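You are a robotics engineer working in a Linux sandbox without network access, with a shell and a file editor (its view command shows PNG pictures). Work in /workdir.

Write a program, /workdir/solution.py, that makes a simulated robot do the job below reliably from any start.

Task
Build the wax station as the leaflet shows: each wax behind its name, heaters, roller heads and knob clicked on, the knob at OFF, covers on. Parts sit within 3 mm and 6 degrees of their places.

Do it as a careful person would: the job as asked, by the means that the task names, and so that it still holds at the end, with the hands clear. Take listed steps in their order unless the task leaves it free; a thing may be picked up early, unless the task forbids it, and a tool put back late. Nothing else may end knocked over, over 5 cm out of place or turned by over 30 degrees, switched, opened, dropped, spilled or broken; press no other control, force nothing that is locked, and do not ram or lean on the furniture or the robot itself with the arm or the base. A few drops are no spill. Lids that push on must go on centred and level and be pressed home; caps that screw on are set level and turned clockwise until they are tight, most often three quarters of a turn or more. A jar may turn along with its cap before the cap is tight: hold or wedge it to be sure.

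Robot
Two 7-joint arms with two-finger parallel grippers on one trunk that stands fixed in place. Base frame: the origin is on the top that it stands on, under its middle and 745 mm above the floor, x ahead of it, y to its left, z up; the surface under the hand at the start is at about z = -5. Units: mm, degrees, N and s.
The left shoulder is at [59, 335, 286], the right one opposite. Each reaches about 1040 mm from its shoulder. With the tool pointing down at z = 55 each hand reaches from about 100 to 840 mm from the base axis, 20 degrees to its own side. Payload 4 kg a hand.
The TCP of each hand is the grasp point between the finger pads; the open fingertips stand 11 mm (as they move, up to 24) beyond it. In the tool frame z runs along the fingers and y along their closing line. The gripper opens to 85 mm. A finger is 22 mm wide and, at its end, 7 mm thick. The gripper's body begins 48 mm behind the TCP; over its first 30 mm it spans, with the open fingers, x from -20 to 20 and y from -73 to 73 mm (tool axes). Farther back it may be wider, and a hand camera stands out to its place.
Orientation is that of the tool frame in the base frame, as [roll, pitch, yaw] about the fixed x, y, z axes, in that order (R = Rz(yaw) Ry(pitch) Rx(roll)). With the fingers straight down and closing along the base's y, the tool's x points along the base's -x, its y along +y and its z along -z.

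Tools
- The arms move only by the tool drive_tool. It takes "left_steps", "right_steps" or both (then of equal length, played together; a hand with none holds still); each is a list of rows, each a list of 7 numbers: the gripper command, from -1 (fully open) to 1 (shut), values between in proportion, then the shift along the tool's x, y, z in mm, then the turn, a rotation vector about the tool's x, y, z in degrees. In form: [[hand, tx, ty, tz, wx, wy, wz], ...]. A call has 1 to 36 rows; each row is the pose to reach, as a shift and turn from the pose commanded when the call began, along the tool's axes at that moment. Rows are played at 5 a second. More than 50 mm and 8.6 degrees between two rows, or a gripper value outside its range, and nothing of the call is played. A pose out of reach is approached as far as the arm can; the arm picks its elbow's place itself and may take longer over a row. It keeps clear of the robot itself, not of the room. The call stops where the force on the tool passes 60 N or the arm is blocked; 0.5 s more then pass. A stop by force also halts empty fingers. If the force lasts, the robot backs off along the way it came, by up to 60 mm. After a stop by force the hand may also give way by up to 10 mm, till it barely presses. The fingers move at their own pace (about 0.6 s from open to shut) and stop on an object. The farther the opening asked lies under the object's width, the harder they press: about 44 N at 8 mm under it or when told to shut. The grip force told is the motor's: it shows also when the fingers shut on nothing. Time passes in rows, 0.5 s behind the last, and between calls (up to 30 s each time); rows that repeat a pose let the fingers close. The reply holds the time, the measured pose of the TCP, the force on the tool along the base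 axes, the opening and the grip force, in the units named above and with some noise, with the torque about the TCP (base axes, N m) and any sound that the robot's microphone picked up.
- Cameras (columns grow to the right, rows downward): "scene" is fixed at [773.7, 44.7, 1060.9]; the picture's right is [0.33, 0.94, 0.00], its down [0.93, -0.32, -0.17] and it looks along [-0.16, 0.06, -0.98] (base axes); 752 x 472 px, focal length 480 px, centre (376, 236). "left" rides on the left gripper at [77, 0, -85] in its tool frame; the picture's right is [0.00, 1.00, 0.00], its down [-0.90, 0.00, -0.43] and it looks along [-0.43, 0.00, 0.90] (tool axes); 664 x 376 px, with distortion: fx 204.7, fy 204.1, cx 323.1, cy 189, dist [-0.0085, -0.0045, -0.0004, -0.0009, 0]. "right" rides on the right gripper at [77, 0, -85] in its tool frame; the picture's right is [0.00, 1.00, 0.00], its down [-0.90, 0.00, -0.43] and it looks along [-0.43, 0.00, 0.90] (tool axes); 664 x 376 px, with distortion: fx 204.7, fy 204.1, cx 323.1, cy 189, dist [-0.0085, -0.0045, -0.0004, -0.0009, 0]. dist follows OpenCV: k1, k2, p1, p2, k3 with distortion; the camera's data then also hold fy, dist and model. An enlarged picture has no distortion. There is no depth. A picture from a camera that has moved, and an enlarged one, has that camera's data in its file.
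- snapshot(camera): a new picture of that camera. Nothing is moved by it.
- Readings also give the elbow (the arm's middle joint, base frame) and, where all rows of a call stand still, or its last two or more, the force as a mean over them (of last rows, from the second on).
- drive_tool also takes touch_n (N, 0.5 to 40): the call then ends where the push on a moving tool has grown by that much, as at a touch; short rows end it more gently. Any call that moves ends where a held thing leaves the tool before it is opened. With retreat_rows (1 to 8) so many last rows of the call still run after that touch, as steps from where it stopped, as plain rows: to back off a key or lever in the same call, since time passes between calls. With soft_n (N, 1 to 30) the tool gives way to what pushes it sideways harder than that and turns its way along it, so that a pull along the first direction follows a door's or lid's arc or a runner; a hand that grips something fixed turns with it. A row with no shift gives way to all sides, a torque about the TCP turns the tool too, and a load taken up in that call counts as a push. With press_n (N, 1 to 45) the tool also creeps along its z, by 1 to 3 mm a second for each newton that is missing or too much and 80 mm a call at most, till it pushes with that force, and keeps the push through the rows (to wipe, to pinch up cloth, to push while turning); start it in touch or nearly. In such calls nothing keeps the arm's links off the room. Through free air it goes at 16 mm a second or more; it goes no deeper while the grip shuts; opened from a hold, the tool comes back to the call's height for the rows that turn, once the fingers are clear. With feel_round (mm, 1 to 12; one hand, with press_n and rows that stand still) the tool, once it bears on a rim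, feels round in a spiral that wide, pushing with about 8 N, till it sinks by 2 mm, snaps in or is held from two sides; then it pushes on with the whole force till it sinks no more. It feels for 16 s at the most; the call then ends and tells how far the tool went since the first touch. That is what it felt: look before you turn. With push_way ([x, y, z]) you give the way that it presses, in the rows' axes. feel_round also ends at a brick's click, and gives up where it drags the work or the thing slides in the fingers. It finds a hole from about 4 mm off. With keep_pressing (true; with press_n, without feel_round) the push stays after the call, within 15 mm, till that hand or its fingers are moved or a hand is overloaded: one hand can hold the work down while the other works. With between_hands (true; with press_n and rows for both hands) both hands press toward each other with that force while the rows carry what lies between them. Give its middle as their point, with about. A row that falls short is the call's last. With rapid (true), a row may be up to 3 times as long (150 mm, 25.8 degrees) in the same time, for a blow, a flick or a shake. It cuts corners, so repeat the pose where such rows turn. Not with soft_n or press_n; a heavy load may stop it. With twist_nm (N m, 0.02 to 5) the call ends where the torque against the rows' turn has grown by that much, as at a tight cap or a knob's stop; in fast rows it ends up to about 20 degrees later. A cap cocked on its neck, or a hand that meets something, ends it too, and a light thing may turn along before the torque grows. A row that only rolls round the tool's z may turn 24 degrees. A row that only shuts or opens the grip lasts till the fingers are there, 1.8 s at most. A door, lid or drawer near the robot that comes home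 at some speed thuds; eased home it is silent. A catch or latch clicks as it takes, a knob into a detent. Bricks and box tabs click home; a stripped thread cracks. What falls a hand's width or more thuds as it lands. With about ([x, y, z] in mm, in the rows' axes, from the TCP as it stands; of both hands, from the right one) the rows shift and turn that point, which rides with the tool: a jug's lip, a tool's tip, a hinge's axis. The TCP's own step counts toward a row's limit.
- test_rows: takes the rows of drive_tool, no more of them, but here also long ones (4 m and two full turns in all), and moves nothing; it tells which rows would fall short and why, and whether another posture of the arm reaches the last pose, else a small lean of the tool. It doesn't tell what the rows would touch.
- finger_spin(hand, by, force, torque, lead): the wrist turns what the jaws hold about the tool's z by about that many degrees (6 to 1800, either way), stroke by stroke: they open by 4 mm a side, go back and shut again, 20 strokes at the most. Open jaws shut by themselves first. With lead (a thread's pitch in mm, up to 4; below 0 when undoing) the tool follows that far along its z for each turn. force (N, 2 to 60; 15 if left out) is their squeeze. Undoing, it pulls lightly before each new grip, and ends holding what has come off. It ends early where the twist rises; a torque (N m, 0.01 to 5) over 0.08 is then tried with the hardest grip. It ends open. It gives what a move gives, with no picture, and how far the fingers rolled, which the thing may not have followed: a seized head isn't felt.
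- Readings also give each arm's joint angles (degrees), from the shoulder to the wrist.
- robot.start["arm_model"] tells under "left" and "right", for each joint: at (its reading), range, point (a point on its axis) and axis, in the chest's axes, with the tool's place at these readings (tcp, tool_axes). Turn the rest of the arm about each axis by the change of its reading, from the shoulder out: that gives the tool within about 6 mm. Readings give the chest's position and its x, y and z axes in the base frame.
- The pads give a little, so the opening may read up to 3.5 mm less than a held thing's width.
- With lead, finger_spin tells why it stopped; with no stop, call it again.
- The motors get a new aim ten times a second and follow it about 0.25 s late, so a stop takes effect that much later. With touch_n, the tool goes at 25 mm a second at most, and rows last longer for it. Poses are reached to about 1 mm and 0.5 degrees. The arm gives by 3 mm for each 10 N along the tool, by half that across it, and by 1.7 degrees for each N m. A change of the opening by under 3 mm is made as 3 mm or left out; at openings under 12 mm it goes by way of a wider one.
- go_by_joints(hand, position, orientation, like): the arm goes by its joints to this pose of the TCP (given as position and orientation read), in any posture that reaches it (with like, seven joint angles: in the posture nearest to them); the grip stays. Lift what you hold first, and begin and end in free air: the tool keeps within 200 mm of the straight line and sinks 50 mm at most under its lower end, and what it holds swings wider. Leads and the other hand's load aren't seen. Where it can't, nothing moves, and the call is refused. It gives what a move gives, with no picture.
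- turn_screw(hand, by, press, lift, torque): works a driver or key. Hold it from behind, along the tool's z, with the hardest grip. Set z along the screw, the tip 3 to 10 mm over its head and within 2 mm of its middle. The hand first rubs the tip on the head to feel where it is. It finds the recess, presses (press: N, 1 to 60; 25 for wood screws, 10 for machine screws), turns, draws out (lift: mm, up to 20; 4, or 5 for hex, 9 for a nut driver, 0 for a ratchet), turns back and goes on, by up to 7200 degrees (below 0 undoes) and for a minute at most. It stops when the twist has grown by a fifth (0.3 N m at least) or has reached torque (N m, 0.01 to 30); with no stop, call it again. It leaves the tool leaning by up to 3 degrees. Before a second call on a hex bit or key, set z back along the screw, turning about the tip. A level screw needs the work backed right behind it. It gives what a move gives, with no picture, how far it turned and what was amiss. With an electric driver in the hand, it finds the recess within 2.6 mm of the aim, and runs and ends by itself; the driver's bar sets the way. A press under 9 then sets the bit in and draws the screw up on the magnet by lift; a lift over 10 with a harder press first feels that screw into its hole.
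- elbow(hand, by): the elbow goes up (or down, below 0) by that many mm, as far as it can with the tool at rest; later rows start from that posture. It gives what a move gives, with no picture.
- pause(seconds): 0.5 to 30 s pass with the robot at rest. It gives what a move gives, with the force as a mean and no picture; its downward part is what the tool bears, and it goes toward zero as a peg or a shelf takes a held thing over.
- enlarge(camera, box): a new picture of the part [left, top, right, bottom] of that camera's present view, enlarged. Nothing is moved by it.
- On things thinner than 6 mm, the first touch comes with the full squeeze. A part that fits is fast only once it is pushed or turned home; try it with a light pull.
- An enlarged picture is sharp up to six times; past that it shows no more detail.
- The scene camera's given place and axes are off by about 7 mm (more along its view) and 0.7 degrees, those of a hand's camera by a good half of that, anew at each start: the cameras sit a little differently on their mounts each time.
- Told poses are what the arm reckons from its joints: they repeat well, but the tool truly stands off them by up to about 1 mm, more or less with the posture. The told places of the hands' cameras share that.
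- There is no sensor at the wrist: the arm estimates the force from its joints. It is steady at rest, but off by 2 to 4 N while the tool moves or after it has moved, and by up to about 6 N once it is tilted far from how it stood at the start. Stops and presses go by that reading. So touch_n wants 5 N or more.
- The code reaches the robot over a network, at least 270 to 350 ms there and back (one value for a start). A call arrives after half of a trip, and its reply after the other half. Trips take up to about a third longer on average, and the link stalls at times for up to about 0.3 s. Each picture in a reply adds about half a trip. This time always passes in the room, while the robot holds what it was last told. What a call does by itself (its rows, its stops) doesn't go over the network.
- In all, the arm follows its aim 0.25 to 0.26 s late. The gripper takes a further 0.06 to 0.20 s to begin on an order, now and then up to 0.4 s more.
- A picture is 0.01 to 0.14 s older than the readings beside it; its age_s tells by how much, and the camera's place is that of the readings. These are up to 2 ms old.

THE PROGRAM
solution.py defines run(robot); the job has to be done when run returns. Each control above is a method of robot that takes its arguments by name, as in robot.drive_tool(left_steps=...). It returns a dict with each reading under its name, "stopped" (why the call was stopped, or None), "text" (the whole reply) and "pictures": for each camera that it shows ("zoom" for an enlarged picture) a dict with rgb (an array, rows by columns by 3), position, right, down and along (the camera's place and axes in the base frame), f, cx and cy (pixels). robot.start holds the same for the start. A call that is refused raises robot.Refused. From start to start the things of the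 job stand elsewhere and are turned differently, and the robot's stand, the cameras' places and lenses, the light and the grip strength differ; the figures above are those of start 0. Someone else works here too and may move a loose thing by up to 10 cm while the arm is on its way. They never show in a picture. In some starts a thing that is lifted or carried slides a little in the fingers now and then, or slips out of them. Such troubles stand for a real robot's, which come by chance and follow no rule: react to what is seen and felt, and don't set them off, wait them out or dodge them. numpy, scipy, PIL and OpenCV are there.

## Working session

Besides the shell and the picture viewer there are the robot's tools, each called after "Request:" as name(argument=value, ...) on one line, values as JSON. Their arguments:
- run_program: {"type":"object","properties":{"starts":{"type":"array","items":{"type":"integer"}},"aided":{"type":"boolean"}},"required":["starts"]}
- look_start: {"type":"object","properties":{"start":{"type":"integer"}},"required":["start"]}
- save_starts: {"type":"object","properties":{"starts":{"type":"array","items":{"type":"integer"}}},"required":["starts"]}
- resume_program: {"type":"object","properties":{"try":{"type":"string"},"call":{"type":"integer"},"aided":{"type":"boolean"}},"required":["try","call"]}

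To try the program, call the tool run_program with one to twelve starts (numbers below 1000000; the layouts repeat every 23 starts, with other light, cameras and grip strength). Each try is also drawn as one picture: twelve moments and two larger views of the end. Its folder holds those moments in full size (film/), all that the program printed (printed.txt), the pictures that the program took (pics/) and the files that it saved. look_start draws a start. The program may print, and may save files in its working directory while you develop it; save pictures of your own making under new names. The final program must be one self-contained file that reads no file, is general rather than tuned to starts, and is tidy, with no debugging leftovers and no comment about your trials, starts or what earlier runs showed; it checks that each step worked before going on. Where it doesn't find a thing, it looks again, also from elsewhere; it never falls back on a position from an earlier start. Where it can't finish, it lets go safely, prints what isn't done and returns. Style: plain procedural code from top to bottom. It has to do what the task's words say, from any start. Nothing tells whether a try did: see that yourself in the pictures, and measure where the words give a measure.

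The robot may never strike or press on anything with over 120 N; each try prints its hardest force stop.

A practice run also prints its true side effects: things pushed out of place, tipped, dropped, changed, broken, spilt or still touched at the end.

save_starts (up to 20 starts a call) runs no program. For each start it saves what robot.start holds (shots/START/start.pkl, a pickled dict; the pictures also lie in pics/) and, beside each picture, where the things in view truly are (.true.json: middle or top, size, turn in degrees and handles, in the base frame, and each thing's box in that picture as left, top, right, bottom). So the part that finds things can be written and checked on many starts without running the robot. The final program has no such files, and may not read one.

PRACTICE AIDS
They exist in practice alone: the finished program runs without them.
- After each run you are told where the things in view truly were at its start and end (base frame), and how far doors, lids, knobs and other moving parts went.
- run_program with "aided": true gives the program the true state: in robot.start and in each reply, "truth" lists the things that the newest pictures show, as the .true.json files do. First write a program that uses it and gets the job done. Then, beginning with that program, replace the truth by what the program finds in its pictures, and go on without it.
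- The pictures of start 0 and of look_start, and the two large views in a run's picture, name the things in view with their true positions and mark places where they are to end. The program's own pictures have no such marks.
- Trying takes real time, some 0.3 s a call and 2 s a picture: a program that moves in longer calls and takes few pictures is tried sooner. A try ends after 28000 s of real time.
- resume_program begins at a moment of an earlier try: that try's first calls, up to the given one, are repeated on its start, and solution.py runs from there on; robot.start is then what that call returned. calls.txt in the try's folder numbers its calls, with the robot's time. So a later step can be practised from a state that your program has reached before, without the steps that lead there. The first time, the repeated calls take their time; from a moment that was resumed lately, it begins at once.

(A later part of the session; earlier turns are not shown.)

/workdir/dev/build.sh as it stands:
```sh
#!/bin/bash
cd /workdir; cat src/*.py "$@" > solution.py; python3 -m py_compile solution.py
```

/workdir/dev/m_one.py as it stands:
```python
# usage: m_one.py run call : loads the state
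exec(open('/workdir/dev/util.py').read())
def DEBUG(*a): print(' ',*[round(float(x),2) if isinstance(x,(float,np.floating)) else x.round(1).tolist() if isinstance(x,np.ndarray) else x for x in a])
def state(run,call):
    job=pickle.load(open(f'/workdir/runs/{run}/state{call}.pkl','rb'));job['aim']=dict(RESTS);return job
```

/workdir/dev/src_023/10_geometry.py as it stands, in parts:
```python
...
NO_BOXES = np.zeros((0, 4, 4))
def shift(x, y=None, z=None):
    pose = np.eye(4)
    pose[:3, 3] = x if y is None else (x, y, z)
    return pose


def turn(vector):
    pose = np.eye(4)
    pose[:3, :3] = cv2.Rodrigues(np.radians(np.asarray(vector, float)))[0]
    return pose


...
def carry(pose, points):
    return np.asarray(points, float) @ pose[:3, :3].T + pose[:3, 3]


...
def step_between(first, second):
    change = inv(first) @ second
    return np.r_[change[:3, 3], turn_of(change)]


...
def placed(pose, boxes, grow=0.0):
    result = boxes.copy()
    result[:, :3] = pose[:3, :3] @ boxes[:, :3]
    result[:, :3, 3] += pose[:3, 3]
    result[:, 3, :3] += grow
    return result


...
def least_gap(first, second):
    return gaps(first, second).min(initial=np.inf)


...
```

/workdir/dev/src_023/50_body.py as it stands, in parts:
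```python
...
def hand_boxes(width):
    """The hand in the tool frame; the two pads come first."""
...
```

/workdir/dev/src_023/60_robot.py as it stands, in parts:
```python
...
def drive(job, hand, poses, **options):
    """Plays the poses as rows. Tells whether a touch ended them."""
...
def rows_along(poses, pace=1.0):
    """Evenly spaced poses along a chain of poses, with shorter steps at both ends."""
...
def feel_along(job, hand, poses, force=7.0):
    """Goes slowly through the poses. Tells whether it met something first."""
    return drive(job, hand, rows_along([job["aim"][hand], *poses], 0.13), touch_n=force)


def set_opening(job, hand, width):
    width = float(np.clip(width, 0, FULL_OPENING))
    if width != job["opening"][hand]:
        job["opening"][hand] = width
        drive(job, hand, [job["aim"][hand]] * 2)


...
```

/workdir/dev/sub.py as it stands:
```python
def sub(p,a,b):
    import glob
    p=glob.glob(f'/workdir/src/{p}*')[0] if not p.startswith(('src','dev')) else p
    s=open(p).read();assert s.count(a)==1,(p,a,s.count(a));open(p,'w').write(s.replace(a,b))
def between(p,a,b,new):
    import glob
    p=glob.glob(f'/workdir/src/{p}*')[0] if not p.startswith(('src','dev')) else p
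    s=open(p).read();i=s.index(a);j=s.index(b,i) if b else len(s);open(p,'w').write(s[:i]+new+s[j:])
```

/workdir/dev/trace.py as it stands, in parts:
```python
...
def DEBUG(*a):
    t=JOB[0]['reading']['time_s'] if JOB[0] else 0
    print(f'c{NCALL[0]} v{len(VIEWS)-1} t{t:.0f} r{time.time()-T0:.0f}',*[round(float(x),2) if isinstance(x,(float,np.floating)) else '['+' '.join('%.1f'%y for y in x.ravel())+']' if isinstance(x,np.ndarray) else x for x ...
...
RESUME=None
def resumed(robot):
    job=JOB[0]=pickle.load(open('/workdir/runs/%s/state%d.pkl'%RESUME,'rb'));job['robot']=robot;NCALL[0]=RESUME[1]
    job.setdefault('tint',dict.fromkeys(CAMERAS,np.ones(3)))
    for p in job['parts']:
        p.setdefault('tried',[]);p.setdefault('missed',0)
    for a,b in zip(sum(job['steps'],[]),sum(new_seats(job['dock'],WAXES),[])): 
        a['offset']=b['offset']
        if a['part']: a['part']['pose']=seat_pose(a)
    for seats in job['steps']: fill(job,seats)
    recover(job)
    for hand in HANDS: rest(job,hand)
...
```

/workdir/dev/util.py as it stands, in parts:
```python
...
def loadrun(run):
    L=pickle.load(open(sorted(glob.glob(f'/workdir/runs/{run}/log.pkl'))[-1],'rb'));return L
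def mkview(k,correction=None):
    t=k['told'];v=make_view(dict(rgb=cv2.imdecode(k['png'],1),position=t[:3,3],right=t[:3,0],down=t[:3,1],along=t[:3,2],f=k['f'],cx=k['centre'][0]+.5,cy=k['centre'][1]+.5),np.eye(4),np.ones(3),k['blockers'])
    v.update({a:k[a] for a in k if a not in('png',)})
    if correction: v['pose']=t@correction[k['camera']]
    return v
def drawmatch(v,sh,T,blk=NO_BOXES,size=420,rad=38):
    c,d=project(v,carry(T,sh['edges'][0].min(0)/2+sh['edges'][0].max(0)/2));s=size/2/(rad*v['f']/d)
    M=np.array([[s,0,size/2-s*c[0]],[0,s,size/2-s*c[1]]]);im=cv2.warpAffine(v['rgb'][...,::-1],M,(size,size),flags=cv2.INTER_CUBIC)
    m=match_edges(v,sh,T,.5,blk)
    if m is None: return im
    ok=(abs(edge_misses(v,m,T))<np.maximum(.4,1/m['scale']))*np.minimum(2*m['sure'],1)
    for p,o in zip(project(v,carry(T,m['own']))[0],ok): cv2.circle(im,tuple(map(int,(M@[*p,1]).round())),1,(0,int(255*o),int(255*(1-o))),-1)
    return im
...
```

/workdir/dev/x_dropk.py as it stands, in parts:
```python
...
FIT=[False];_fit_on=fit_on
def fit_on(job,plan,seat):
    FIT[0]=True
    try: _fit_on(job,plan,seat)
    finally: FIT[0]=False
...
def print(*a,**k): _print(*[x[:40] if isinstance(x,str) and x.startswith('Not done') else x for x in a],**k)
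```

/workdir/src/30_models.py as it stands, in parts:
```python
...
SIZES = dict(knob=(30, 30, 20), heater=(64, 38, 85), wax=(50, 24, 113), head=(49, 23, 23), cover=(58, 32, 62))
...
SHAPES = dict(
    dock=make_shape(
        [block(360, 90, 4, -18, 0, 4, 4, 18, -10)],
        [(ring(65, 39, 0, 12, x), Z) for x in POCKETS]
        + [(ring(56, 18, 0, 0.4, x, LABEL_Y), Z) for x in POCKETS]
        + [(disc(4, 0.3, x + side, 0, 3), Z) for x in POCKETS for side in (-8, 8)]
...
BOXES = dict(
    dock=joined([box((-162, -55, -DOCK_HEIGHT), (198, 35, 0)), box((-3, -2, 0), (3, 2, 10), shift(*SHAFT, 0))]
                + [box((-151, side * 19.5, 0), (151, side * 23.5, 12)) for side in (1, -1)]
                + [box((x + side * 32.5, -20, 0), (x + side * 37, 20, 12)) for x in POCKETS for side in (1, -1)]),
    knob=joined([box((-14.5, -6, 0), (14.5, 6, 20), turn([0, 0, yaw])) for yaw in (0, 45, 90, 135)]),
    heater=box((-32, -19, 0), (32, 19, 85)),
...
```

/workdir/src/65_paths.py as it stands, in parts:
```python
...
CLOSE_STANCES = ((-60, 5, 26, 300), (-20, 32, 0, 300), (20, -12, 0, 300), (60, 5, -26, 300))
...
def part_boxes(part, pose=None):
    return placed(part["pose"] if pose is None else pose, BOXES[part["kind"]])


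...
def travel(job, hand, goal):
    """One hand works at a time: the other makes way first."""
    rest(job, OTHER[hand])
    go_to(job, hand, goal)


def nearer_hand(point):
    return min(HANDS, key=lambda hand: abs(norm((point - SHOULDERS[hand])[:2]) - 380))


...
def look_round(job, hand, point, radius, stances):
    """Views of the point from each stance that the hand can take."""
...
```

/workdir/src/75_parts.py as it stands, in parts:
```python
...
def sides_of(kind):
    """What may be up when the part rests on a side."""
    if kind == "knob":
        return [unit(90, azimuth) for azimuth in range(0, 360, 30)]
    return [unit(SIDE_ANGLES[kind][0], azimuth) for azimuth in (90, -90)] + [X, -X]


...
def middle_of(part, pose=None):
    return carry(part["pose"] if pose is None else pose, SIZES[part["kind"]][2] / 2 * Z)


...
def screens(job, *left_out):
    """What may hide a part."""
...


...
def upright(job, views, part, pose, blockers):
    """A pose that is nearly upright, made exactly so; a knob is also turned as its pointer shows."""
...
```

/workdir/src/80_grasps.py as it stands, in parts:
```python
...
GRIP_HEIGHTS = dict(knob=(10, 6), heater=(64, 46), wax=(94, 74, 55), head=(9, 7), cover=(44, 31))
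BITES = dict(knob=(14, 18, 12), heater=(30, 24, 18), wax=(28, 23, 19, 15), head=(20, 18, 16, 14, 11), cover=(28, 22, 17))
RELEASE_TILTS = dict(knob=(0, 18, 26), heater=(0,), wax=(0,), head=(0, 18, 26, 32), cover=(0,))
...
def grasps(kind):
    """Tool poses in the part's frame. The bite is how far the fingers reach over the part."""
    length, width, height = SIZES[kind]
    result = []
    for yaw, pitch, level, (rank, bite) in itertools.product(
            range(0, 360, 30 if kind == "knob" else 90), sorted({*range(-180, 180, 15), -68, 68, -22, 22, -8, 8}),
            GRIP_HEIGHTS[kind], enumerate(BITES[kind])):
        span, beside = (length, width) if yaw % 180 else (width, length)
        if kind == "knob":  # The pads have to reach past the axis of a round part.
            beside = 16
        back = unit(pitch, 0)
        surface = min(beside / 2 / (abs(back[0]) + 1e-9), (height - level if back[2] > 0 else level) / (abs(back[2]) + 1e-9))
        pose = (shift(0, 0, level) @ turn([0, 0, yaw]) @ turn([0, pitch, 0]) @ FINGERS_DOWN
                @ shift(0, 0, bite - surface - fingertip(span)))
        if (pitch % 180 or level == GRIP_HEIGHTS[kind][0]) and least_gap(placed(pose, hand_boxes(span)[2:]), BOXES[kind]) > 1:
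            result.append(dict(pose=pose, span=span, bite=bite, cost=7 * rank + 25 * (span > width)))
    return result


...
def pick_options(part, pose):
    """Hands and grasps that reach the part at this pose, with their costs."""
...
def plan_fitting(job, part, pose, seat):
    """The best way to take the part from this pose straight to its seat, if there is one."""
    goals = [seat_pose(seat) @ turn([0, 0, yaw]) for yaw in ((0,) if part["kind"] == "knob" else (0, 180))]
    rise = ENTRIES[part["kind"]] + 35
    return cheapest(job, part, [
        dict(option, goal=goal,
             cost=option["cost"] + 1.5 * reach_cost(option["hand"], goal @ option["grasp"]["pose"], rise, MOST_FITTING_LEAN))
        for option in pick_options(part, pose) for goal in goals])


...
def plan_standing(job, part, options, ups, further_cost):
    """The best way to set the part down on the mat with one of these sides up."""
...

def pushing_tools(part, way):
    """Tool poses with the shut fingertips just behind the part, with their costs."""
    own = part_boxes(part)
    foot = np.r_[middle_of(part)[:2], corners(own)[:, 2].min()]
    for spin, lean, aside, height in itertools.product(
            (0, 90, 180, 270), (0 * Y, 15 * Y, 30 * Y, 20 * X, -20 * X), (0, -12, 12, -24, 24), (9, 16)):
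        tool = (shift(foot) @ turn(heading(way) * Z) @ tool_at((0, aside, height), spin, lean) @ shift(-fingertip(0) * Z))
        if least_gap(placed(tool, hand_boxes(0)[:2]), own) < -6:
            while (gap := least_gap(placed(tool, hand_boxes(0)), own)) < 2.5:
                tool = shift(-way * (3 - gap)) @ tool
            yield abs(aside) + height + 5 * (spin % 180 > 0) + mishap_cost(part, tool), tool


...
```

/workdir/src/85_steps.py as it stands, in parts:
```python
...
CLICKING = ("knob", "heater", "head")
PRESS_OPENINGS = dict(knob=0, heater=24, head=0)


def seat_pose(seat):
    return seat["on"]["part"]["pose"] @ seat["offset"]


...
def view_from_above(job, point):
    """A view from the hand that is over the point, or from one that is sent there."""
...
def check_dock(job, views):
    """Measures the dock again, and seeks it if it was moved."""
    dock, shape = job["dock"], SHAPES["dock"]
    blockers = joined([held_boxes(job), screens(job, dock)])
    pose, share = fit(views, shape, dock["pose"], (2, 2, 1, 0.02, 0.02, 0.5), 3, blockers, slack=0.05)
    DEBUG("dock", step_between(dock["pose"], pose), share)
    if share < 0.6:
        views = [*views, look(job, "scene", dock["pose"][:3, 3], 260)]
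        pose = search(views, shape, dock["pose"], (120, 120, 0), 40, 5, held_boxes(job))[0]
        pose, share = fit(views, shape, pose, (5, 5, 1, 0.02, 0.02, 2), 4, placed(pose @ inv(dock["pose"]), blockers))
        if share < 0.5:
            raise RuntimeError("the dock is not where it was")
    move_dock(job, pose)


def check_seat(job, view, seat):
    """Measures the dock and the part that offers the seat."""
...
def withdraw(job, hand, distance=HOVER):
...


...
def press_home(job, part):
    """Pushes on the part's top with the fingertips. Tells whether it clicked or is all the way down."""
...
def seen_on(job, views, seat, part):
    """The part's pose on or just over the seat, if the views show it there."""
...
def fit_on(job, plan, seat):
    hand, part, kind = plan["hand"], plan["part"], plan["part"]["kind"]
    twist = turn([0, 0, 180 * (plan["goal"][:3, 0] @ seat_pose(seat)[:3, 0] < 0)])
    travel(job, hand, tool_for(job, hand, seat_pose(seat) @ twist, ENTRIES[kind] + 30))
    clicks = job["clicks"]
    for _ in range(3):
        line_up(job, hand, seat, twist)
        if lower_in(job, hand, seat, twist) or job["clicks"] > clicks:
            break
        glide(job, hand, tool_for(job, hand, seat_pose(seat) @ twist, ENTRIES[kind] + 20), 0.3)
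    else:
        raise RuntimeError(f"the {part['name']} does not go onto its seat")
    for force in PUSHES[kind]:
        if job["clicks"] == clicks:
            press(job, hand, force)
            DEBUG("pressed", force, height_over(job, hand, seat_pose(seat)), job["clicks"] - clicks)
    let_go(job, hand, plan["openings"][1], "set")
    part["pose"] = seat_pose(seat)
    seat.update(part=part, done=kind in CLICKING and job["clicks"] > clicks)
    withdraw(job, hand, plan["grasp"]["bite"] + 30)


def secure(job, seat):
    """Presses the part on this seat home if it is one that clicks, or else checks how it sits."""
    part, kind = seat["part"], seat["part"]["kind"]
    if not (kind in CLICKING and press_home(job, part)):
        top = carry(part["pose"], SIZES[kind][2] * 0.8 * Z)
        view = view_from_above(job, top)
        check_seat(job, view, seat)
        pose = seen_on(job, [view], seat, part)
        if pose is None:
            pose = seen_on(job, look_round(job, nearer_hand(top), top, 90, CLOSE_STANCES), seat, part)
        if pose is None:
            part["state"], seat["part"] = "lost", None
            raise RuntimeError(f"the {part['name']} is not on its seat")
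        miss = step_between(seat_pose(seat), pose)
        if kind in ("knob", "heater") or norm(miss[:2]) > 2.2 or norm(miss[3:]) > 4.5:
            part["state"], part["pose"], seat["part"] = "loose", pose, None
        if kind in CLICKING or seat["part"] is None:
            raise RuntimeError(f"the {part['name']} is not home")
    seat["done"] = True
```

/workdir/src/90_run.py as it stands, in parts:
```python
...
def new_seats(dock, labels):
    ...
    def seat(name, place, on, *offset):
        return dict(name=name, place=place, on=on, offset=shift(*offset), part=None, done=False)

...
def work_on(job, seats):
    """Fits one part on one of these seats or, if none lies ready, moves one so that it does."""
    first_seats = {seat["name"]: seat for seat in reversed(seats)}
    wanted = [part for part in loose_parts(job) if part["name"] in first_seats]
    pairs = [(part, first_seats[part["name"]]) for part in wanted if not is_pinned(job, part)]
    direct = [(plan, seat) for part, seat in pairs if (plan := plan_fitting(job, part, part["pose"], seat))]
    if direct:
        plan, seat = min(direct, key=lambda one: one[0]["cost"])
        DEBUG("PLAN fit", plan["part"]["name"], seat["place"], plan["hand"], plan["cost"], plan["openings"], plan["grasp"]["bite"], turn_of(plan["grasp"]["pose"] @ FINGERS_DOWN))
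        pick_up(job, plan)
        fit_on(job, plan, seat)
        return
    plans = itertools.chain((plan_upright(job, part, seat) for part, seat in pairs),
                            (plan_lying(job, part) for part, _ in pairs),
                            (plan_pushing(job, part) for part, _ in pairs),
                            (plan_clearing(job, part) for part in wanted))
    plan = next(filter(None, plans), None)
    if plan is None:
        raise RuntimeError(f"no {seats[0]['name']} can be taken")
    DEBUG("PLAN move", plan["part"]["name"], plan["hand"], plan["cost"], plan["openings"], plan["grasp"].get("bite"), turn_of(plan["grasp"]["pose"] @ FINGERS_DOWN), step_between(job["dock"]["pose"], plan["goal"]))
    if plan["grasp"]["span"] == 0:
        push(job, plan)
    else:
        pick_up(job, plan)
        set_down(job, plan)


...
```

Request:
run_program(starts=[5,19,20,7], aided=true)

```text
start 5: the program ran to its end; ended at 573 s after 260 calls; force stops 0; side effects: none; picture: runs/025_start5/film.png
truly, at the start (base frame, mm): honey wax cartridge middle [275.0, 346.0, 47.0], turned 93.0 degrees; roller cover middle [593.0, 280.0, 30.0], turned 92.0 degrees; rose wax cartridge middle [458.0, 276.0, 55.0], turned 92.0 degrees; roller cover middle [590.0, 372.0, 30.0], turned 92.0 degrees; aloe wax cartridge middle [264.0, 268.0, 47.0], turned 113.0 degrees; roller cover middle [527.0, 293.0, 30.0], turned 91.0 degrees; azure wax cartridge middle [657.0, 284.0, 47.0], turned 50.0 degrees; roller cover middle [525.0, 370.0, 30.0], turned 92.0 degrees; cartridge heater middle [472.0, -214.0, 41.0], turned 92.0 degrees; roller head middle [607.0, -210.0, 10.0], turned 92.0 degrees; cartridge heater middle [474.0, -306.0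, 41.0], turned 92.0 degrees; roller head middle [609.0, -302.0, 10.0], turned 92.0 degrees; cartridge heater middle [397.0, -216.0, 41.0], turned 92.0 degrees; roller head middle [542.0, -212.0, 10.0], turned 92.0 degrees; cartridge heater middle [399.0, -308.0, 41.0], turned 92.0 degrees; roller head middle [544.0, -304.0, 10.0], turned 92.0 degrees
truly, at the end (base frame, mm): honey wax cartridge middle [275.0, 346.0, 47.0], turned 93.0 degrees; roller cover middle [593.0, 280.0, 30.0], turned 92.0 degrees; rose wax cartridge middle [458.0, 276.0, 55.0], turned 92.0 degrees; roller cover middle [590.0, 372.0, 30.0], turned 92.0 degrees; aloe wax cartridge middle [264.0, 268.0, 47.0], turned 113.0 degrees; roller cover middle [527.0, 293.0, 30.0], turned 91.0 degrees; azure wax cartridge middle [657.0, 284.0, 47.0], turned 50.0 degrees; roller cover middle [525.0, 370.0, 30.0], turned 92.0 degrees; cartridge heater middle [472.0, -214.0, 41.0], turned 92.0 degrees; roller head middle [607.0, -210.0, 10.0], turned 92.0 degrees; cartridge heater middle [474.0, -306.0, 41.0], turned 92.0 degrees; roller head middle [609.0, -302.0, 10.0], turned 92.0 degrees; cartridge heater middle [397.0, -216.0, 41.0], turned 92.0 degrees; roller head middle [542.0, -212.0, 10.0], turned 92.0 degrees; cartridge heater middle [399.0, -308.0, 41.0], turned 92.0 degrees; roller head middle [544.0, -304.0, 10.0], turned 92.0 degrees
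Trying again, as the knob slipped out of the fingers.
Trying again, as the knob slipped out of the fingers.
Trying again, as the knob slipped out of the fingers.
Trying again, as the knob slipped out of the fingers.
Trying again, as the knob slipped out of the fingers.
Trying again, as no knob can be taken.
Trying again, as no knob can be taken.
Trying again, as no knob can be taken.
Trying again, as no knob can be taken.
Trying again, as no knob can be taken.
Trying again, as no knob can be taken.
Trying again, as no knob can be taken.
Not done: knob at OFF, heater at AZURE,

start 19: the program ran to its end; ended at 598 s after 281 calls; force stops 0; side effects: none; picture: runs/025_start19/film.png
truly, at the start (base frame, mm): honey wax cartridge middle [330.0, 309.0, 48.0], turned 69.0 degrees; roller cover middle [627.0, 187.0, 30.0], turned 86.0 degrees; rose wax cartridge middle [477.0, 247.0, 56.0], turned -34.0 degrees; roller cover middle [642.0, 288.0, 30.0], turned 35.0 degrees; aloe wax cartridge middle [293.0, 211.0, 48.0], turned -159.0 degrees; roller cover middle [562.0, 192.0, 30.0], turned 86.0 degrees; azure wax cartridge middle [337.0, 136.0, 48.0], turned 81.0 degrees; roller cover middle [569.0, 284.0, 30.0], turned 86.0 degrees; cartridge heater middle [469.0, -297.0, 18.0], turned -4.0 degrees; roller head middle [591.0, -301.0, 11.0], turned 86.0 degrees; cartridge heater middle [450.0, -383.0, 42.0], turned 86.0 degrees; roller head middle [576.0, -376.0, 11.0], turned 43.0 degrees; cartridge heater middle [382.0, -286.0, 42.0], turned 86.0 degrees; roller head middle [527.0, -297.0, 11.0], turned 86.0 degrees; cartridge heater middle [375.0, -378.0, 42.0], turned 86.0 degrees; roller head middle [520.0, -388.0, 11.0], turned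 86.0 degrees
truly, at the end (base frame, mm): honey wax cartridge middle [330.0, 309.0, 48.0], turned 69.0 degrees; roller cover middle [627.0, 187.0, 30.0], turned 86.0 degrees; rose wax cartridge middle [477.0, 246.0, 56.0], turned -34.0 degrees; roller cover middle [642.0, 288.0, 30.0], turned 35.0 degrees; aloe wax cartridge middle [293.0, 211.0, 48.0], turned -159.0 degrees; roller cover middle [562.0, 192.0, 30.0], turned 86.0 degrees; azure wax cartridge middle [337.0, 136.0, 48.0], turned 81.0 degrees; roller cover middle [569.0, 284.0, 30.0], turned 86.0 degrees; cartridge heater middle [470.0, -297.0, 18.0], turned -4.0 degrees; roller head middle [592.0, -301.0, 11.0], turned 86.0 degrees; cartridge heater middle [450.0, -383.0, 42.0], turned 86.0 degrees; roller head middle [576.0, -376.0, 11.0], turned 43.0 degrees; cartridge heater middle [382.0, -286.0, 42.0], turned 86.0 degrees; roller head middle [527.0, -297.0, 11.0], turned 86.0 degrees; cartridge heater middle [375.0, -378.0, 42.0], turned 86.0 degrees; roller head middle [520.0, -388.0, 11.0], turned 86.0 degrees
Trying again, as the knob slipped out of the fingers.
Trying again, as the knob slipped out of the fingers.
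Trying again, as the knob slipped out of the fingers.
Trying again, as the knob slipped out of the fingers.
Trying again, as the knob slipped out of the fingers.
Not done: heater at AZURE, heater at ALO

start 20: the program ran to its end; ended at 558 s after 265 calls; force stops 0; side effects: none; picture: runs/025_start20/film.png
truly, at the start (base frame, mm): honey wax cartridge middle [415.0, 14.0, 58.0], turned -5.0 degrees; roller cover middle [650.0, 40.0, 32.0], turned 94.0 degrees; rose wax cartridge middle [519.0, 114.0, 58.0], turned 109.0 degrees; roller cover middle [645.0, 132.0, 32.0], turned 94.0 degrees; aloe wax cartridge middle [430.0, 91.0, 58.0], turned 111.0 degrees; roller cover middle [575.0, 20.0, 32.0], turned -28.0 degrees; azure wax cartridge middle [663.0, 248.0, 50.0], turned -15.0 degrees; roller cover middle [580.0, 128.0, 32.0], turned 94.0 degrees; cartridge heater middle [546.0, -457.0, 44.0], turned 94.0 degrees; roller head middle [681.0, -449.0, 13.0], turned 94.0 degrees; cartridge heater middle [552.0, -549.0, 44.0], turned 94.0 degrees; roller head middle [687.0, -541.0, 13.0], turned 94.0 degrees; cartridge heater middle [481.0, -442.0, 20.0], turned 92.0 degrees; roller head middle [616.0, -453.0, 13.0], turned 94.0 degrees; cartridge heater middle [477.0, -554.0, 44.0], turned 94.0 degrees; roller head middle [622.0, -545.0, 13.0], turned 94.0 degrees
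truly, at the end (base frame, mm): honey wax cartridge middle [415.0, 14.0, 58.0], turned -5.0 degrees; roller cover middle [650.0, 40.0, 32.0], turned 94.0 degrees; rose wax cartridge middle [519.0, 114.0, 58.0], turned 109.0 degrees; roller cover middle [645.0, 132.0, 32.0], turned 94.0 degrees; aloe wax cartridge middle [430.0, 91.0, 58.0], turned 111.0 degrees; roller cover middle [575.0, 20.0, 32.0], turned -28.0 degrees; azure wax cartridge middle [663.0, 248.0, 50.0], turned -15.0 degrees; roller cover middle [580.0, 128.0, 32.0], turned 94.0 degrees; cartridge heater middle [546.0, -457.0, 44.0], turned 94.0 degrees; roller head middle [681.0, -449.0, 13.0], turned 94.0 degrees; cartridge heater middle [552.0, -549.0, 44.0], turned 94.0 degrees; roller head middle [687.0, -541.0, 13.0], turned 94.0 degrees; cartridge heater middle [481.0, -442.0, 20.0], turned 92.0 degrees; roller head middle [616.0, -453.0, 13.0], turned 94.0 degrees; cartridge heater middle [477.0, -554.0, 44.0], turned 94.0 degrees; roller head middle [622.0, -545.0, 13.0], turned 94.0 degrees
Trying again, as the knob slipped out of the fingers.
Trying again, as the knob slipped out of the fingers.
Trying again, as the knob slipped out of the fingers.
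Trying again, as the knob slipped out of the fingers.
Trying again, as the knob slipped out of the fingers.
Not done: heater at AZURE, heater at ALO

start 7: the program ran to its end; ended at 444 s after 220 calls; force stops 0; side effects: none; picture: runs/025_start7/film.png
truly, at the start (base frame, mm): honey wax cartridge middle [332.0, 86.0, 12.0], turned 54.0 degrees; roller cover middle [656.0, -21.0, 39.0], turned 94.0 degrees; rose wax cartridge middle [362.0, -82.0, 56.0], turned -53.0 degrees; roller cover middle [649.0, 71.0, 39.0], turned 94.0 degrees; aloe wax cartridge middle [476.0, 80.0, 64.0], turned -38.0 degrees; roller cover middle [595.0, -44.0, 39.0], turned 21.0 degrees; azure wax cartridge middle [596.0, 176.0, 56.0], turned -35.0 degrees; roller cover middle [577.0, 85.0, 39.0], turned 30.0 degrees; cartridge heater middle [569.0, -522.0, 27.0], turned 13.0 degrees; roller head middle [702.0, -517.0, 19.0], turned 149.0 degrees; cartridge heater middle [566.0, -611.0, 50.0], turned 94.0 degrees; roller head middle [701.0, -601.0, 19.0], turned 94.0 degrees; cartridge heater middle [484.0, -525.0, 50.0], turned 94.0 degrees; roller head middle [629.0, -514.0, 19.0], turned 94.0 degrees; cartridge heater middle [491.0, -617.0, 50.0], turned 94.0 degrees; roller head middle [636.0, -588.0, 19.0], turned 0.0 degrees
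truly, at the end (base frame, mm): honey wax cartridge middle [332.0, 86.0, 12.0], turned 54.0 degrees; roller cover middle [657.0, -21.0, 39.0], turned 94.0 degrees; rose wax cartridge middle [362.0, -82.0, 56.0], turned -53.0 degrees; roller cover middle [650.0, 71.0, 39.0], turned 94.0 degrees; aloe wax cartridge middle [476.0, 80.0, 64.0], turned -38.0 degrees; roller cover middle [595.0, -44.0, 39.0], turned 21.0 degrees; azure wax cartridge middle [596.0, 176.0, 56.0], turned -35.0 degrees; roller cover middle [577.0, 85.0, 39.0], turned 30.0 degrees; cartridge heater middle [569.0, -522.0, 27.0], turned 13.0 degrees; roller head middle [702.0, -517.0, 19.0], turned 149.0 degrees; cartridge heater middle [566.0, -611.0, 50.0], turned 94.0 degrees; roller head middle [701.0, -601.0, 19.0], turned 94.0 degrees; cartridge heater middle [484.0, -525.0, 50.0], turned 94.0 degrees; roller head middle [629.0, -514.0, 19.0], turned 94.0 degrees; cartridge heater middle [491.0, -617.0, 50.0], turned 94.0 degrees; roller head middle [636.0, -588.0, 19.0], turned 0.0 degrees
Trying again, as the knob slipped out of the fingers.
Trying again, as the knob slipped out of the fingers.
Trying again, as the knob slipped out of the fingers.
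Trying again, as the knob slipped out of the fingers.
Trying again, as the knob slipped out of the fingers.
Not done: heater at AZURE, heater at ALO
```

```bash
cd /workdir && python3 dev/an.py 025 | grep -v "slipped out\|DROP\|no knob\|check knob\|Not done" | cut -c1-100; python3 dev/m_knob.py runs/025_start{19,20,7}; cat > /tmp/a.py <<'E'
exec(open('/workdir/dev/m_one.py').read())
L=loadrun('025_start5');J=L['job'];K=[p for p in J['parts'] if p['kind']=='knob'][0];c=middle_of(K)
print(carry(inv(J['dock']['pose']),c),K['pose'][:3,2])
V=[mkview(k) for k in L['views'][-5:-1]]
cv2.imwrite('pics/b4.png',np.hstack([drawmatch(v,SHAPES['knob'],K['pose'],size=280,rad=60) for v in V]))
E
python3 /tmp/a.py
```

```text
== 025_start19 
c118 v34 t266 knob 0 [591.9 14.4 8.8] 0.12 1.0 0.77
c118 v34 t266 PLAN move knob left 27.88 [50, 50] 14 [0.0 0.0 60.0] [92.9 100.2 -20.7 -0.0 0.0 0.1]
c154 v47 t335 sits knob [-2.6 -2.4 1.3 0.0 -0.0 -2.5] 0.08 0.25
c154 v47 t335 knob 1 [390.3 0.9 12.9] 105.23 0.91 0.72
c154 v47 t335 PLAN move knob left 99.62 [50, 50] 12 [-52.8 52.8 78.3] [40.4 101.2 -16.2 15.8 10.3 59
c204 v60 t442 knob 0 [422.2 -3.5 8.6] 0.12 1.03 0.8
c233 v68 t508 knob 0 [451.0 21.9 9.0] 0.12 0.94 0.71
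c233 v68 t508 PLAN fit knob off left 112.86 [36, 50] 12 [0.0 30.0 0.0]
c254 v76 t549 knob 0 [430.8 45.6 9.2] 0.12 0.94 0.76
c264 v80 t567 slid knob [0.0 0.2 -5.7 0.0 0.0 -0.8] [2.1 5.7 5.6 4.7 4.6 4.4]
c266 v81 t570 slid knob [0.1 0.2 -5.9 0.0 0.0 -1.1] [2.3 5.7 5.3 4.7 5.1 4.6]
== 025_start20 
c79 v26 t160 PLAN move knob right 28.42 [50, 50] 14 [0.0 0.0 90.0] [143.0 100.0 -20.0 0.0 -0.0 -30.0
c117 v39 t261 sits knob [-2.5 -3.5 0.9 0.0 -0.0 0.0] 0.07 0.31
c117 v39 t261 knob 1 [395.7 -106.1 7.2] 91.28 0.81 0.62
c117 v39 t261 PLAN move knob left 36.13 [50, 50] 12 [-69.3 69.3 69.3] [117.7 110.1 -5.3 90.0 0.0 0.0
c133 v44 t298 PLAN move knob right 63.04 [50, 50] 14 [-46.7 46.7 80.9] [115.0 98.5 -15.9 10.9 18.8 1
c175 v57 t383 knob 0 [458.8 -121.2 11.4] 0.18 1.03 0.8
c197 v65 t427 knob 0 [480.7 -108.5 11.4] 0.18 1.03 0.79
c219 v73 t469 knob 0 [481.4 -110.3 11.4] 0.18 1.06 0.82
c238 v81 t501 knob 0 [483.5 -109.6 11.7] 0.18 1.03 0.79
c252 v85 t534 slid knob [0.3 0.0 -2.3 -0.0 -0.0 -0.1] [5.5 5.8 5.4 4.3 4.3 4.2]
c254 v86 t537 slid knob [1.2 0.0 -0.7 -0.0 0.1 -2.2] [6.2 6.2 5.9 4.7 4.7 4.6]
c256 v87 t539 slid knob [0.2 0.0 -5.3 0.0 -0.0 1.6] [1.9 6.7 6.7 5.4 5.5 5.3]
c258 v88 t542 slid knob [0.3 0.1 -5.1 0.0 -0.0 1.3] [1.8 7.2 7.0 5.7 5.7 5.5]
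== 025_start5 
c121 v34 t260 knob 0 [587.1 107.1 8.3] 0.28 1.01 0.77
c140 v42 t295 knob 0 [586.5 108.0 8.5] 0.28 0.99 0.76
c160 v50 t332 knob 0 [569.4 122.7 8.8] 0.28 0.94 0.71
c160 v50 t332 PLAN move knob left 27.89 [50, 50] 14 [0.0 0.0 -60.0] [-32.0 100.2 -20.4 -0.0 0.0 -0.0
c204 v63 t431 knob 1 [423.0 27.6 11.7] 89.57 0.77 0.58
c204 v63 t431 PLAN move knob left 82.12 [44, 50] 14 [-46.7 -46.7 -80.9] [15.4 101.8 -15.5 16.4 9.2 5
c259 v76 t547 sits knob [-2.5 -3.2 1.3 0.0 -0.0 -2.7] 0.07 0.31
c259 v76 t547 knob 0 [495.3 112.6 29.5] 178.04 1.0 0.8
== 025_start7 
c80 v26 t158 roller head 0 [635.7 -588.6 19.3] 0.17 0.86 0.62
c103 v34 t232 knob 0 [655.8 -208.0 17.8] 0.17 1.03 0.79
c121 v42 t264 knob 0 [657.8 -209.2 17.6] 0.17 1.04 0.81
c139 v50 t295 knob 0 [658.1 -207.2 18.0] 0.17 1.02 0.78
c157 v58 t326 knob 0 [659.3 -207.5 17.9] 0.17 1.03 0.8
c176 v66 t362 sits knob [-2.4 2.9 3.5 0.0 -0.0 -2.7] 0.06 0.31
c176 v66 t362 knob 0 [602.1 -156.6 37.9] 0.17 0.99 0.76
c176 v66 t362 PLAN move knob right 31.83 [50, 50] 14 [0.0 0.0 120.0] [267.9 50.2 -20.8 -0.0 0.0 -30.
025_start19 ['top press 45 [0.7 -0.3 -0.1 0.2 -0.1 -0.3] 1']
025_start20 ['pressed 22 0.19 1']
025_start7 ['top press 30 [-0.2 -0.2 0.2 -0.4 -0.0 0.0] 1']
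[97.87 -2.54 11.39] [ 0.    0.03 -1.  ]Traceback (most recent call last):
  File "/workdir/dev/m_knob.py", line 19, in <module>
    ims+=[ims[0]*0]*(-len(ims)%6)
          ~~~^^^
IndexError: list index out of range
```

View /workdir/pics/b4.png

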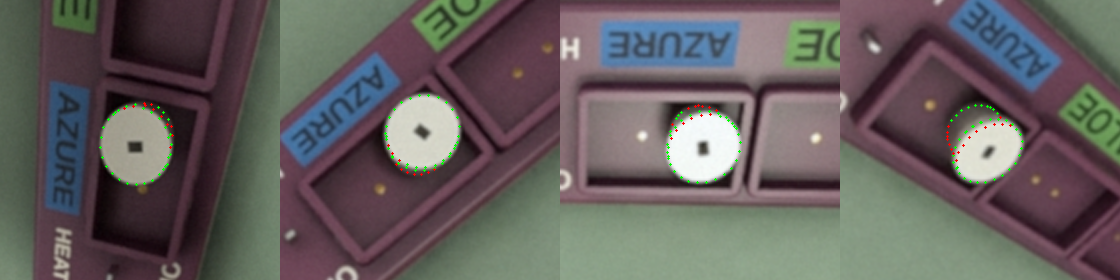

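```bash
cd /workdir && cat > /tmp/e.py <<'E'
exec(open('/workdir/dev/sub.py').read())
sub('80','knob=(14, 18, 12)','knob=(14, 18, 12, 6)')
sub('80','''        if (pitch % 180 or level == GRIP_HEIGHTS[kind][0]) and least_gap(placed(pose, hand_boxes(span)[2:]), BOXES[kind]) > 1:
            result.append(dict(pose=pose, span=span, bite=bite, cost=7 * rank + 25 * (span > width)))
''','''        useful = bite > 10 if pitch % 180 else level == GRIP_HEIGHTS[kind][0]
        if useful and least_gap(placed(pose, hand_boxes(span)[2:]), BOXES[kind]) > 1:
            result.append(dict(pose=pose, span=span, bite=bite, cost=7 * rank + 25 * (span > width) + 80 * (bite < 10)))
''')
sub('80','def pushing_tools','''def plan_shifting(job, part):
    """Lifting the part out of a tight spot as it lies."""
    if least_gap(part_boxes(part), screens(job, part)) > 10:
        return None
    up = max([Z, -Z, *sides_of(part["kind"])], key=lambda one: one @ part["pose"][2, :3])
    return plan_standing(job, part, pick_options(part, part["pose"]), [up], lambda pose: 0)


def pushing_tools''')
sub('90','''                            (plan_pushing''','''                            (plan_shifting(job, part) for part, _ in pairs),
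                            (plan_pushing''')
sub('80','for option in pick_options(part, pose) for goal in goals])','for option in pick_options(part, pose) if option["grasp"]["bite"] > 10 for goal in goals])')
E
python3 /tmp/e.py; ls runs/025_start5 | grep state | tr '\n' ' '; cat > /tmp/a.py <<'E'
exec(open('/workdir/dev/m_one.py').read())
set_down=push=pick_up=lambda j,p:None
job=state('025_start5',259);work_on(job,job['steps'][0])
E
python3 /tmp/a.py; cat dev/m_knob.py
```

```text
state102.pkl state121.pkl state140.pkl state160.pkl state176.pkl state204.pkl state221.pkl state259.pkl   PLAN move knob left 142.8 [44, 50] 6 [127.3, -127.3, 0.0] [18.0, 100.2, -0.3, -127.3, -127.3, 0.1]
exec(open('/workdir/dev/util.py').read())
ims=[]
for d in sys.argv[1:]:
    L=pickle.load(open(d+'/log.pkl','rb'));job=L['job'];seat=job['steps'][0][0];knob=seat['part']
    if knob is None: continue
    K=[k for k in L['views'] if pickle.loads(k['state'])['steps'][0][0]['done']]
    V=[]
    for k in K:
        J=pickle.loads(k['state']);kn=J['steps'][0][0]['part'];v=mkview(k)
        held=joined([part_boxes(H['part'],k['tool']@H['in_tool']) for h,H in J['held'].items() if H and h==k['camera']])
        v['blockers']=joined([v['blockers'],screens(J,kn),held]);v['dock']=J['dock']['pose'];V.append(v)
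    near=best_views(V,middle_of(knob)+10*Z,3,NO_BOXES);out=[]
    for v in near:
        D,q=fit([v],SHAPES['dock'],v['dock'],(2,2,1,.02,.02,.5),3,part_boxes(knob),slack=.05);g=D@seat['offset']
        p,s=upright(job,[v],knob,g,NO_BOXES);out.append('v%d %s %.2f'%(v['n'],step_between(g,p)[[0,1,2,5]].round(1),s))
    if near: ims.append(drawmatch(near[0],SHAPES['knob'],near[0]['dock']@seat['offset'],NO_BOXES,220,45))
    txt=open(d+'/debug.txt').read().split('PLAN fit heater')[0]
    print(d[5:],*out,[l.split(' ',4)[4] for l in txt.splitlines() if 'press' in l][-1:])
ims+=[ims[0]*0]*(-len(ims)%6)
cv2.imwrite('pics/d.png',np.vstack([np.hstack(ims[i:i+6]) for i in range(0,len(ims),6)]))
```

```bash
cd /workdir && cat > /tmp/x_r.py <<'E'
MAXT=8;RESUME=('025_start5',259)
_fill=fill
def fill(job,seats):
    if seats[0]['name']=='knob':
        _fill(job,seats);look_round(job,'left',middle_of(seats[0]['part']),60,CLOSE_STANCES[:2])
E
dev/build.sh dev/trace.py /tmp/x_r.py; tail -1 runs/025_start5/calls.txt | cut -c1-100;  tail -1 runs/025_start5/mycalls.txt | cut -c1-100
```

```text
260 573.1 s drive_tool
260 573.1 drive_tool left 16 {} [299.6, 599.8, 329.9] [179.9, 0.0, -50.1] F [0.6, -0.3, -1.9] w 85.2
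```

Request:
resume_program(try="025_start5", call=259)

```text
start 5: the program ran to its end; ended at 753 s after 96 calls; force stops 0; side effects: none; picture: runs/026_start5/film.png
truly, at the start (base frame, mm): honey wax cartridge middle [275.0, 346.0, 47.0], turned 93.0 degrees; roller cover middle [593.0, 280.0, 30.0], turned 92.0 degrees; rose wax cartridge middle [458.0, 276.0, 55.0], turned 92.0 degrees; roller cover middle [590.0, 372.0, 30.0], turned 92.0 degrees; aloe wax cartridge middle [264.0, 268.0, 47.0], turned 113.0 degrees; roller cover middle [527.0, 293.0, 30.0], turned 91.0 degrees; azure wax cartridge middle [657.0, 284.0, 47.0], turned 50.0 degrees; roller cover middle [525.0, 370.0, 30.0], turned 92.0 degrees; cartridge heater middle [472.0, -214.0, 41.0], turned 92.0 degrees; roller head middle [607.0, -210.0, 10.0], turned 92.0 degrees; cartridge heater middle [474.0, -306.0, 41.0], turned 92.0 degrees; roller head middle [609.0, -302.0, 10.0], turned 92.0 degrees; cartridge heater middle [397.0, -216.0, 41.0], turned 92.0 degrees; roller head middle [542.0, -212.0, 10.0], turned 92.0 degrees; cartridge heater middle [399.0, -308.0, 41.0], turned 92.0 degrees; roller head middle [544.0, -304.0, 10.0], turned 92.0 degrees
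truly, at the end (base frame, mm): honey wax cartridge middle [275.0, 346.0, 47.0], turned 93.0 degrees; roller cover middle [593.0, 280.0, 30.0], turned 92.0 degrees; rose wax cartridge middle [458.0, 276.0, 55.0], turned 92.0 degrees; roller cover middle [590.0, 372.0, 30.0], turned 92.0 degrees; aloe wax cartridge middle [264.0, 268.0, 47.0], turned 113.0 degrees; roller cover middle [527.0, 293.0, 30.0], turned 91.0 degrees; azure wax cartridge middle [657.0, 284.0, 47.0], turned 50.0 degrees; roller cover middle [525.0, 370.0, 30.0], turned 92.0 degrees; cartridge heater middle [472.0, -214.0, 41.0], turned 92.0 degrees; roller head middle [607.0, -210.0, 10.0], turned 92.0 degrees; cartridge heater middle [474.0, -306.0, 41.0], turned 92.0 degrees; roller head middle [609.0, -302.0, 10.0], turned 92.0 degrees; cartridge heater middle [397.0, -216.0, 41.0], turned 92.0 degrees; roller head middle [542.0, -212.0, 10.0], turned 92.0 degrees; cartridge heater middle [399.0, -308.0, 41.0], turned 92.0 degrees; roller head middle [544.0, -304.0, 10.0], turned 92.0 degrees
```

```bash
cd /workdir && sed 's/ r[0-9]* / /' runs/026_start5/debug.txt | cut -c1-100; python3 dev/m_knob.py runs/026_start5
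```

```text
c259 v-1 t547 PLAN move knob left 142.8 [44, 50] 6 [127.3 -127.3 0.0] [18.0 100.2 -0.3 -127.3 -127.3
c262 v0 t560 check knob [-0.3 0.9 -0.2 -0.2 0.0 0.0] 0.75
c264 v1 t563 check knob [0.1 0.2 0.3 -0.9 -0.2 0.0] 0.84
c267 v2 t567 hold knob [0.3 0.5 0.4 -0.1 -0.0 -0.1] [7.3 6.4 5.2 3.5 3.3 3.9]
c276 v4 t587 check knob [-0.0 -0.7 -0.6 0.0 -0.1 -0.1] 0.82
c276 v4 t587 PLAN move knob right 83.0 [50, 50] 14 [35.2 -131.2 14.6] [26.7 105.2 -5.6 -110.2 -63.6 
c285 v5 t612 check knob [0.8 -0.0 -0.2 -0.2 0.4 -0.0] 0.94
c287 v6 t614 check knob [-0.2 -0.2 -0.6 -0.3 0.6 -0.0] 0.97
c290 v7 t619 hold knob [-0.0 0.4 -0.4 -0.1 -0.0 -0.1] [9.0 8.2 7.9 6.5 6.7 6.6]
c298 v9 t635 check knob [-3.3 4.1 -1.3 -0.8 0.5 -0.1] 0.61
c299 v9 t637 PLAN move knob right 64.57 [50, 50] 14 [76.4 20.5 -132.3] [16.4 97.6 -16.0 -12.8 13.0 2
c302 v10 t647 check knob [0.3 0.2 1.0 0.2 1.0 -0.0] 0.64
c304 v11 t649 check knob [0.0 0.2 -0.3 0.3 0.9 0.0] 0.72
c307 v12 t653 hold knob [-0.2 0.3 -0.1 -0.4 -0.2 0.2] [6.4 5.6 5.4 4.1 4.0 4.0]
c316 v14 t674 check knob [1.2 0.4 0.7 0.0 0.0 -18.4] 0.81
c316 v14 t674 PLAN fit knob off right 22.98 [50, 50] 14 [0.0 0.0 0.0]
c321 v15 t688 check knob [-0.0 -0.7 -0.2 -0.0 -0.0 -0.0] 0.88
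c323 v16 t690 check knob [-0.4 0.1 0.4 -0.0 -0.0 0.1] 0.74
c326 v17 t695 hold knob [-0.3 -0.1 -0.1 0.0 -0.0 0.3] [7.0 6.2 5.9 4.6 4.6 4.6]
c329 v18 t700 dock [-0.0 0.0 -0.8 -0.0 -0.0 0.1] 0.97
c331 v19 t702 dock [-0.2 0.3 -0.0 -0.0 -0.0 -0.1] 0.96
c332 v19 t705 touch [0.0 -0.2 0.9 -0.0 -0.1 0.0]
c333 v19 t707 pressed 22 0.69 0
c339 v19 t717 top touch [-0.3 0.3 -1.4 -0.1 0.1 -0.1]
c340 v19 t719 top press 30 [-0.4 -0.2 -0.0 0.0 0.1 -0.1] 1
026_start5 v20 [0.  0.1 0.1 0.5] 0.82 v21 [-0.4  0.2  0.1  1.7] 0.82 ['top press 30 [-0.4 -0.2 -0.0 0.0 0.1 -0.1] 1']
```

```bash
cd /workdir && cat > /tmp/e.py <<'E'
exec(open('/workdir/dev/sub.py').read())
sub('85','seat.update(part=part, done=kind in CLICKING and job["clicks"] > clicks)','seat.update(part=part, home=kind in CLICKING and job["clicks"] > clicks)')
between('85','def secure',None,'''def turn_knob(job, seat, pose):
    """Turns the fitted knob from this pose to OFF."""
    plan = plan_fitting(job, seat["part"], pose, seat)
    if plan is None:
        raise RuntimeError("the knob cannot be turned")
    hand, grasp = plan["hand"], plan["grasp"]
    yaws = np.linspace(0, step_between(pose, seat_pose(seat))[5], 12)
    job["opening"][hand] = min(plan["openings"])
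    travel(job, hand, pose @ grasp["pose"] @ shift(0, 0, -30))
    feel_along(job, hand, [pose @ grasp["pose"]])
    set_opening(job, hand, grasp["span"] - 8)
    drive(job, hand, rows_along([pose @ turn(yaw * Z) @ grasp["pose"] for yaw in yaws], 0.3), twist_nm=0.4)
    set_opening(job, hand, min(plan["openings"]))
    withdraw(job, hand, 45)


def check_pointer(job, seat):
    """Checks that the knob points to OFF, from several sides if in doubt, and turns it there if it does not."""
    def miss_in(views):
        check_dock(job, views)
        pose = upright(job, views, seat["part"], seat_pose(seat), NO_BOXES)[0]
        DEBUG("note pointer", step_between(seat_pose(seat), pose))
        return step_between(seat_pose(seat), pose)[5]

    top = carry(seat_pose(seat), SIZES["knob"][2] * Z)
    miss = miss_in([view_from_above(job, top)])
    if abs(miss) > MOST_SKEW:
        miss = miss_in(look_round(job, nearer_hand(top), top, 70, CLOSE_STANCES))
    if abs(miss) > MOST_SKEW:
        turn_knob(job, seat, seat_pose(seat) @ turn(miss * Z))
        raise RuntimeError("the knob was not at OFF")


def check_sitting(job, seat):
    """Checks that the part sits squarely on its seat. If not, it is left to be sought or fitted anew."""
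    part = seat["part"]
    top = carry(part["pose"], SIZES[part["kind"]][2] * 0.8 * Z)
    view = view_from_above(job, top)
    check_seat(job, view, seat)
    pose = seen_on(job, [view], seat, part)
    if not is_square(seat, pose):
        views = look_round(job, nearer_hand(top), top, 90, CLOSE_STANCES)
        check_dock(job, views)
        pose = seen_on(job, views, seat, part)
    if pose is None:
        part["state"], seat["part"] = "lost", None
        raise RuntimeError(f"the {part['name']} is not on its seat")
    if part["kind"] in ("knob", "heater") or not is_square(seat, pose):
        part["state"], part["pose"], seat["part"] = "loose", pose, None
    if part["kind"] in CLICKING or seat["part"] is None:
        raise RuntimeError(f"the {part['name']} is not home")


def secure(job, seat):
    """Makes sure of the part on this seat: by its click, pressing it home if need be, or else by sight."""
    kind = seat["part"]["kind"]
    if kind in CLICKING and not seat["home"]:
        seat["home"] = press_home(job, seat["part"])
    if not seat["home"]:
        check_sitting(job, seat)
    if kind == "knob":
        check_pointer(job, seat)
    seat["done"] = True


''')
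sub('85','def fit_on','''def is_square(seat, pose):
    if pose is None:
        return False
    miss = step_between(seat_pose(seat), pose)
    return norm(miss[:2]) < MOST_OFFSET and norm(miss[3:]) < MOST_SKEW


def fit_on''')
sub('85','''PRESS_OPENINGS = dict(knob=0, heater=24, head=0)
''','''PRESS_OPENINGS = dict(knob=0, heater=24, head=0)
MOST_OFFSET, MOST_SKEW = 2.2, 4.5
''')
sub('85','3, blockers, slack=0.05)\n    DEBUG("dock"','3, blockers, slack=0.05 * len(views))\n    DEBUG("dock"')
sub('90','part=None, done=False)','part=None, home=False, done=False)')
sub('dev/trace.py',"a['offset']=b['offset']","a['offset']=b['offset'];a.setdefault('home',False)")
E
python3 /tmp/e.py; cat > /tmp/x_r.py <<'E'
MAXT=8;RESUME=('025_start5',102)
_fill=fill
def fill(job,seats):
    if seats[0]['name']=='knob':
        _fill(job,seats)
        for a in (-40,25,-12):
            DEBUG('TURN AWAY',a);turn_knob(job,seats[0],seat_pose(seats[0])@turn(a*Z));seats[0]['done']=False;_fill(job,seats)
E
dev/build.sh dev/trace.py /tmp/x_r.py
```

```text
(no output)
```

Request:
resume_program(try="025_start5", call=102)

```text
start 5: the program ran to its end; ended at 254 s after 27 calls; force stops 0; side effects: none; picture: runs/027_start5/film.png
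truly, at the start (base frame, mm): honey wax cartridge middle [275.0, 346.0, 47.0], turned 93.0 degrees; roller cover middle [593.0, 280.0, 30.0], turned 92.0 degrees; rose wax cartridge middle [458.0, 276.0, 55.0], turned 92.0 degrees; roller cover middle [590.0, 372.0, 30.0], turned 92.0 degrees; aloe wax cartridge middle [264.0, 268.0, 47.0], turned 113.0 degrees; roller cover middle [527.0, 293.0, 30.0], turned 91.0 degrees; azure wax cartridge middle [657.0, 284.0, 47.0], turned 50.0 degrees; roller cover middle [525.0, 370.0, 30.0], turned 92.0 degrees; cartridge heater middle [472.0, -214.0, 41.0], turned 92.0 degrees; roller head middle [607.0, -210.0, 10.0], turned 92.0 degrees; cartridge heater middle [474.0, -306.0, 41.0], turned 92.0 degrees; roller head middle [609.0, -302.0, 10.0], turned 92.0 degrees; cartridge heater middle [397.0, -216.0, 41.0], turned 92.0 degrees; roller head middle [542.0, -212.0, 10.0], turned 92.0 degrees; cartridge heater middle [399.0, -308.0, 41.0], turned 92.0 degrees; roller head middle [544.0, -304.0, 10.0], turned 92.0 degrees
truly, at the end (base frame, mm): honey wax cartridge middle [275.0, 346.0, 47.0], turned 93.0 degrees; roller cover middle [593.0, 280.0, 30.0], turned 92.0 degrees; rose wax cartridge middle [458.0, 276.0, 55.0], turned 92.0 degrees; roller cover middle [590.0, 372.0, 30.0], turned 92.0 degrees; aloe wax cartridge middle [264.0, 268.0, 47.0], turned 113.0 degrees; roller cover middle [527.0, 293.0, 30.0], turned 91.0 degrees; azure wax cartridge middle [657.0, 284.0, 47.0], turned 50.0 degrees; roller cover middle [525.0, 370.0, 30.0], turned 92.0 degrees; cartridge heater middle [472.0, -214.0, 41.0], turned 92.0 degrees; roller head middle [607.0, -210.0, 10.0], turned 92.0 degrees; cartridge heater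 middle [474.0, -306.0, 41.0], turned 92.0 degrees; roller head middle [609.0, -302.0, 10.0], turned 92.0 degrees; cartridge heater middle [397.0, -216.0, 41.0], turned 92.0 degrees; roller head middle [542.0, -212.0, 10.0], turned 92.0 degrees; cartridge heater middle [399.0, -308.0, 41.0], turned 92.0 degrees; roller head middle [544.0, -304.0, 10.0], turned 92.0 degrees
CRASH
```

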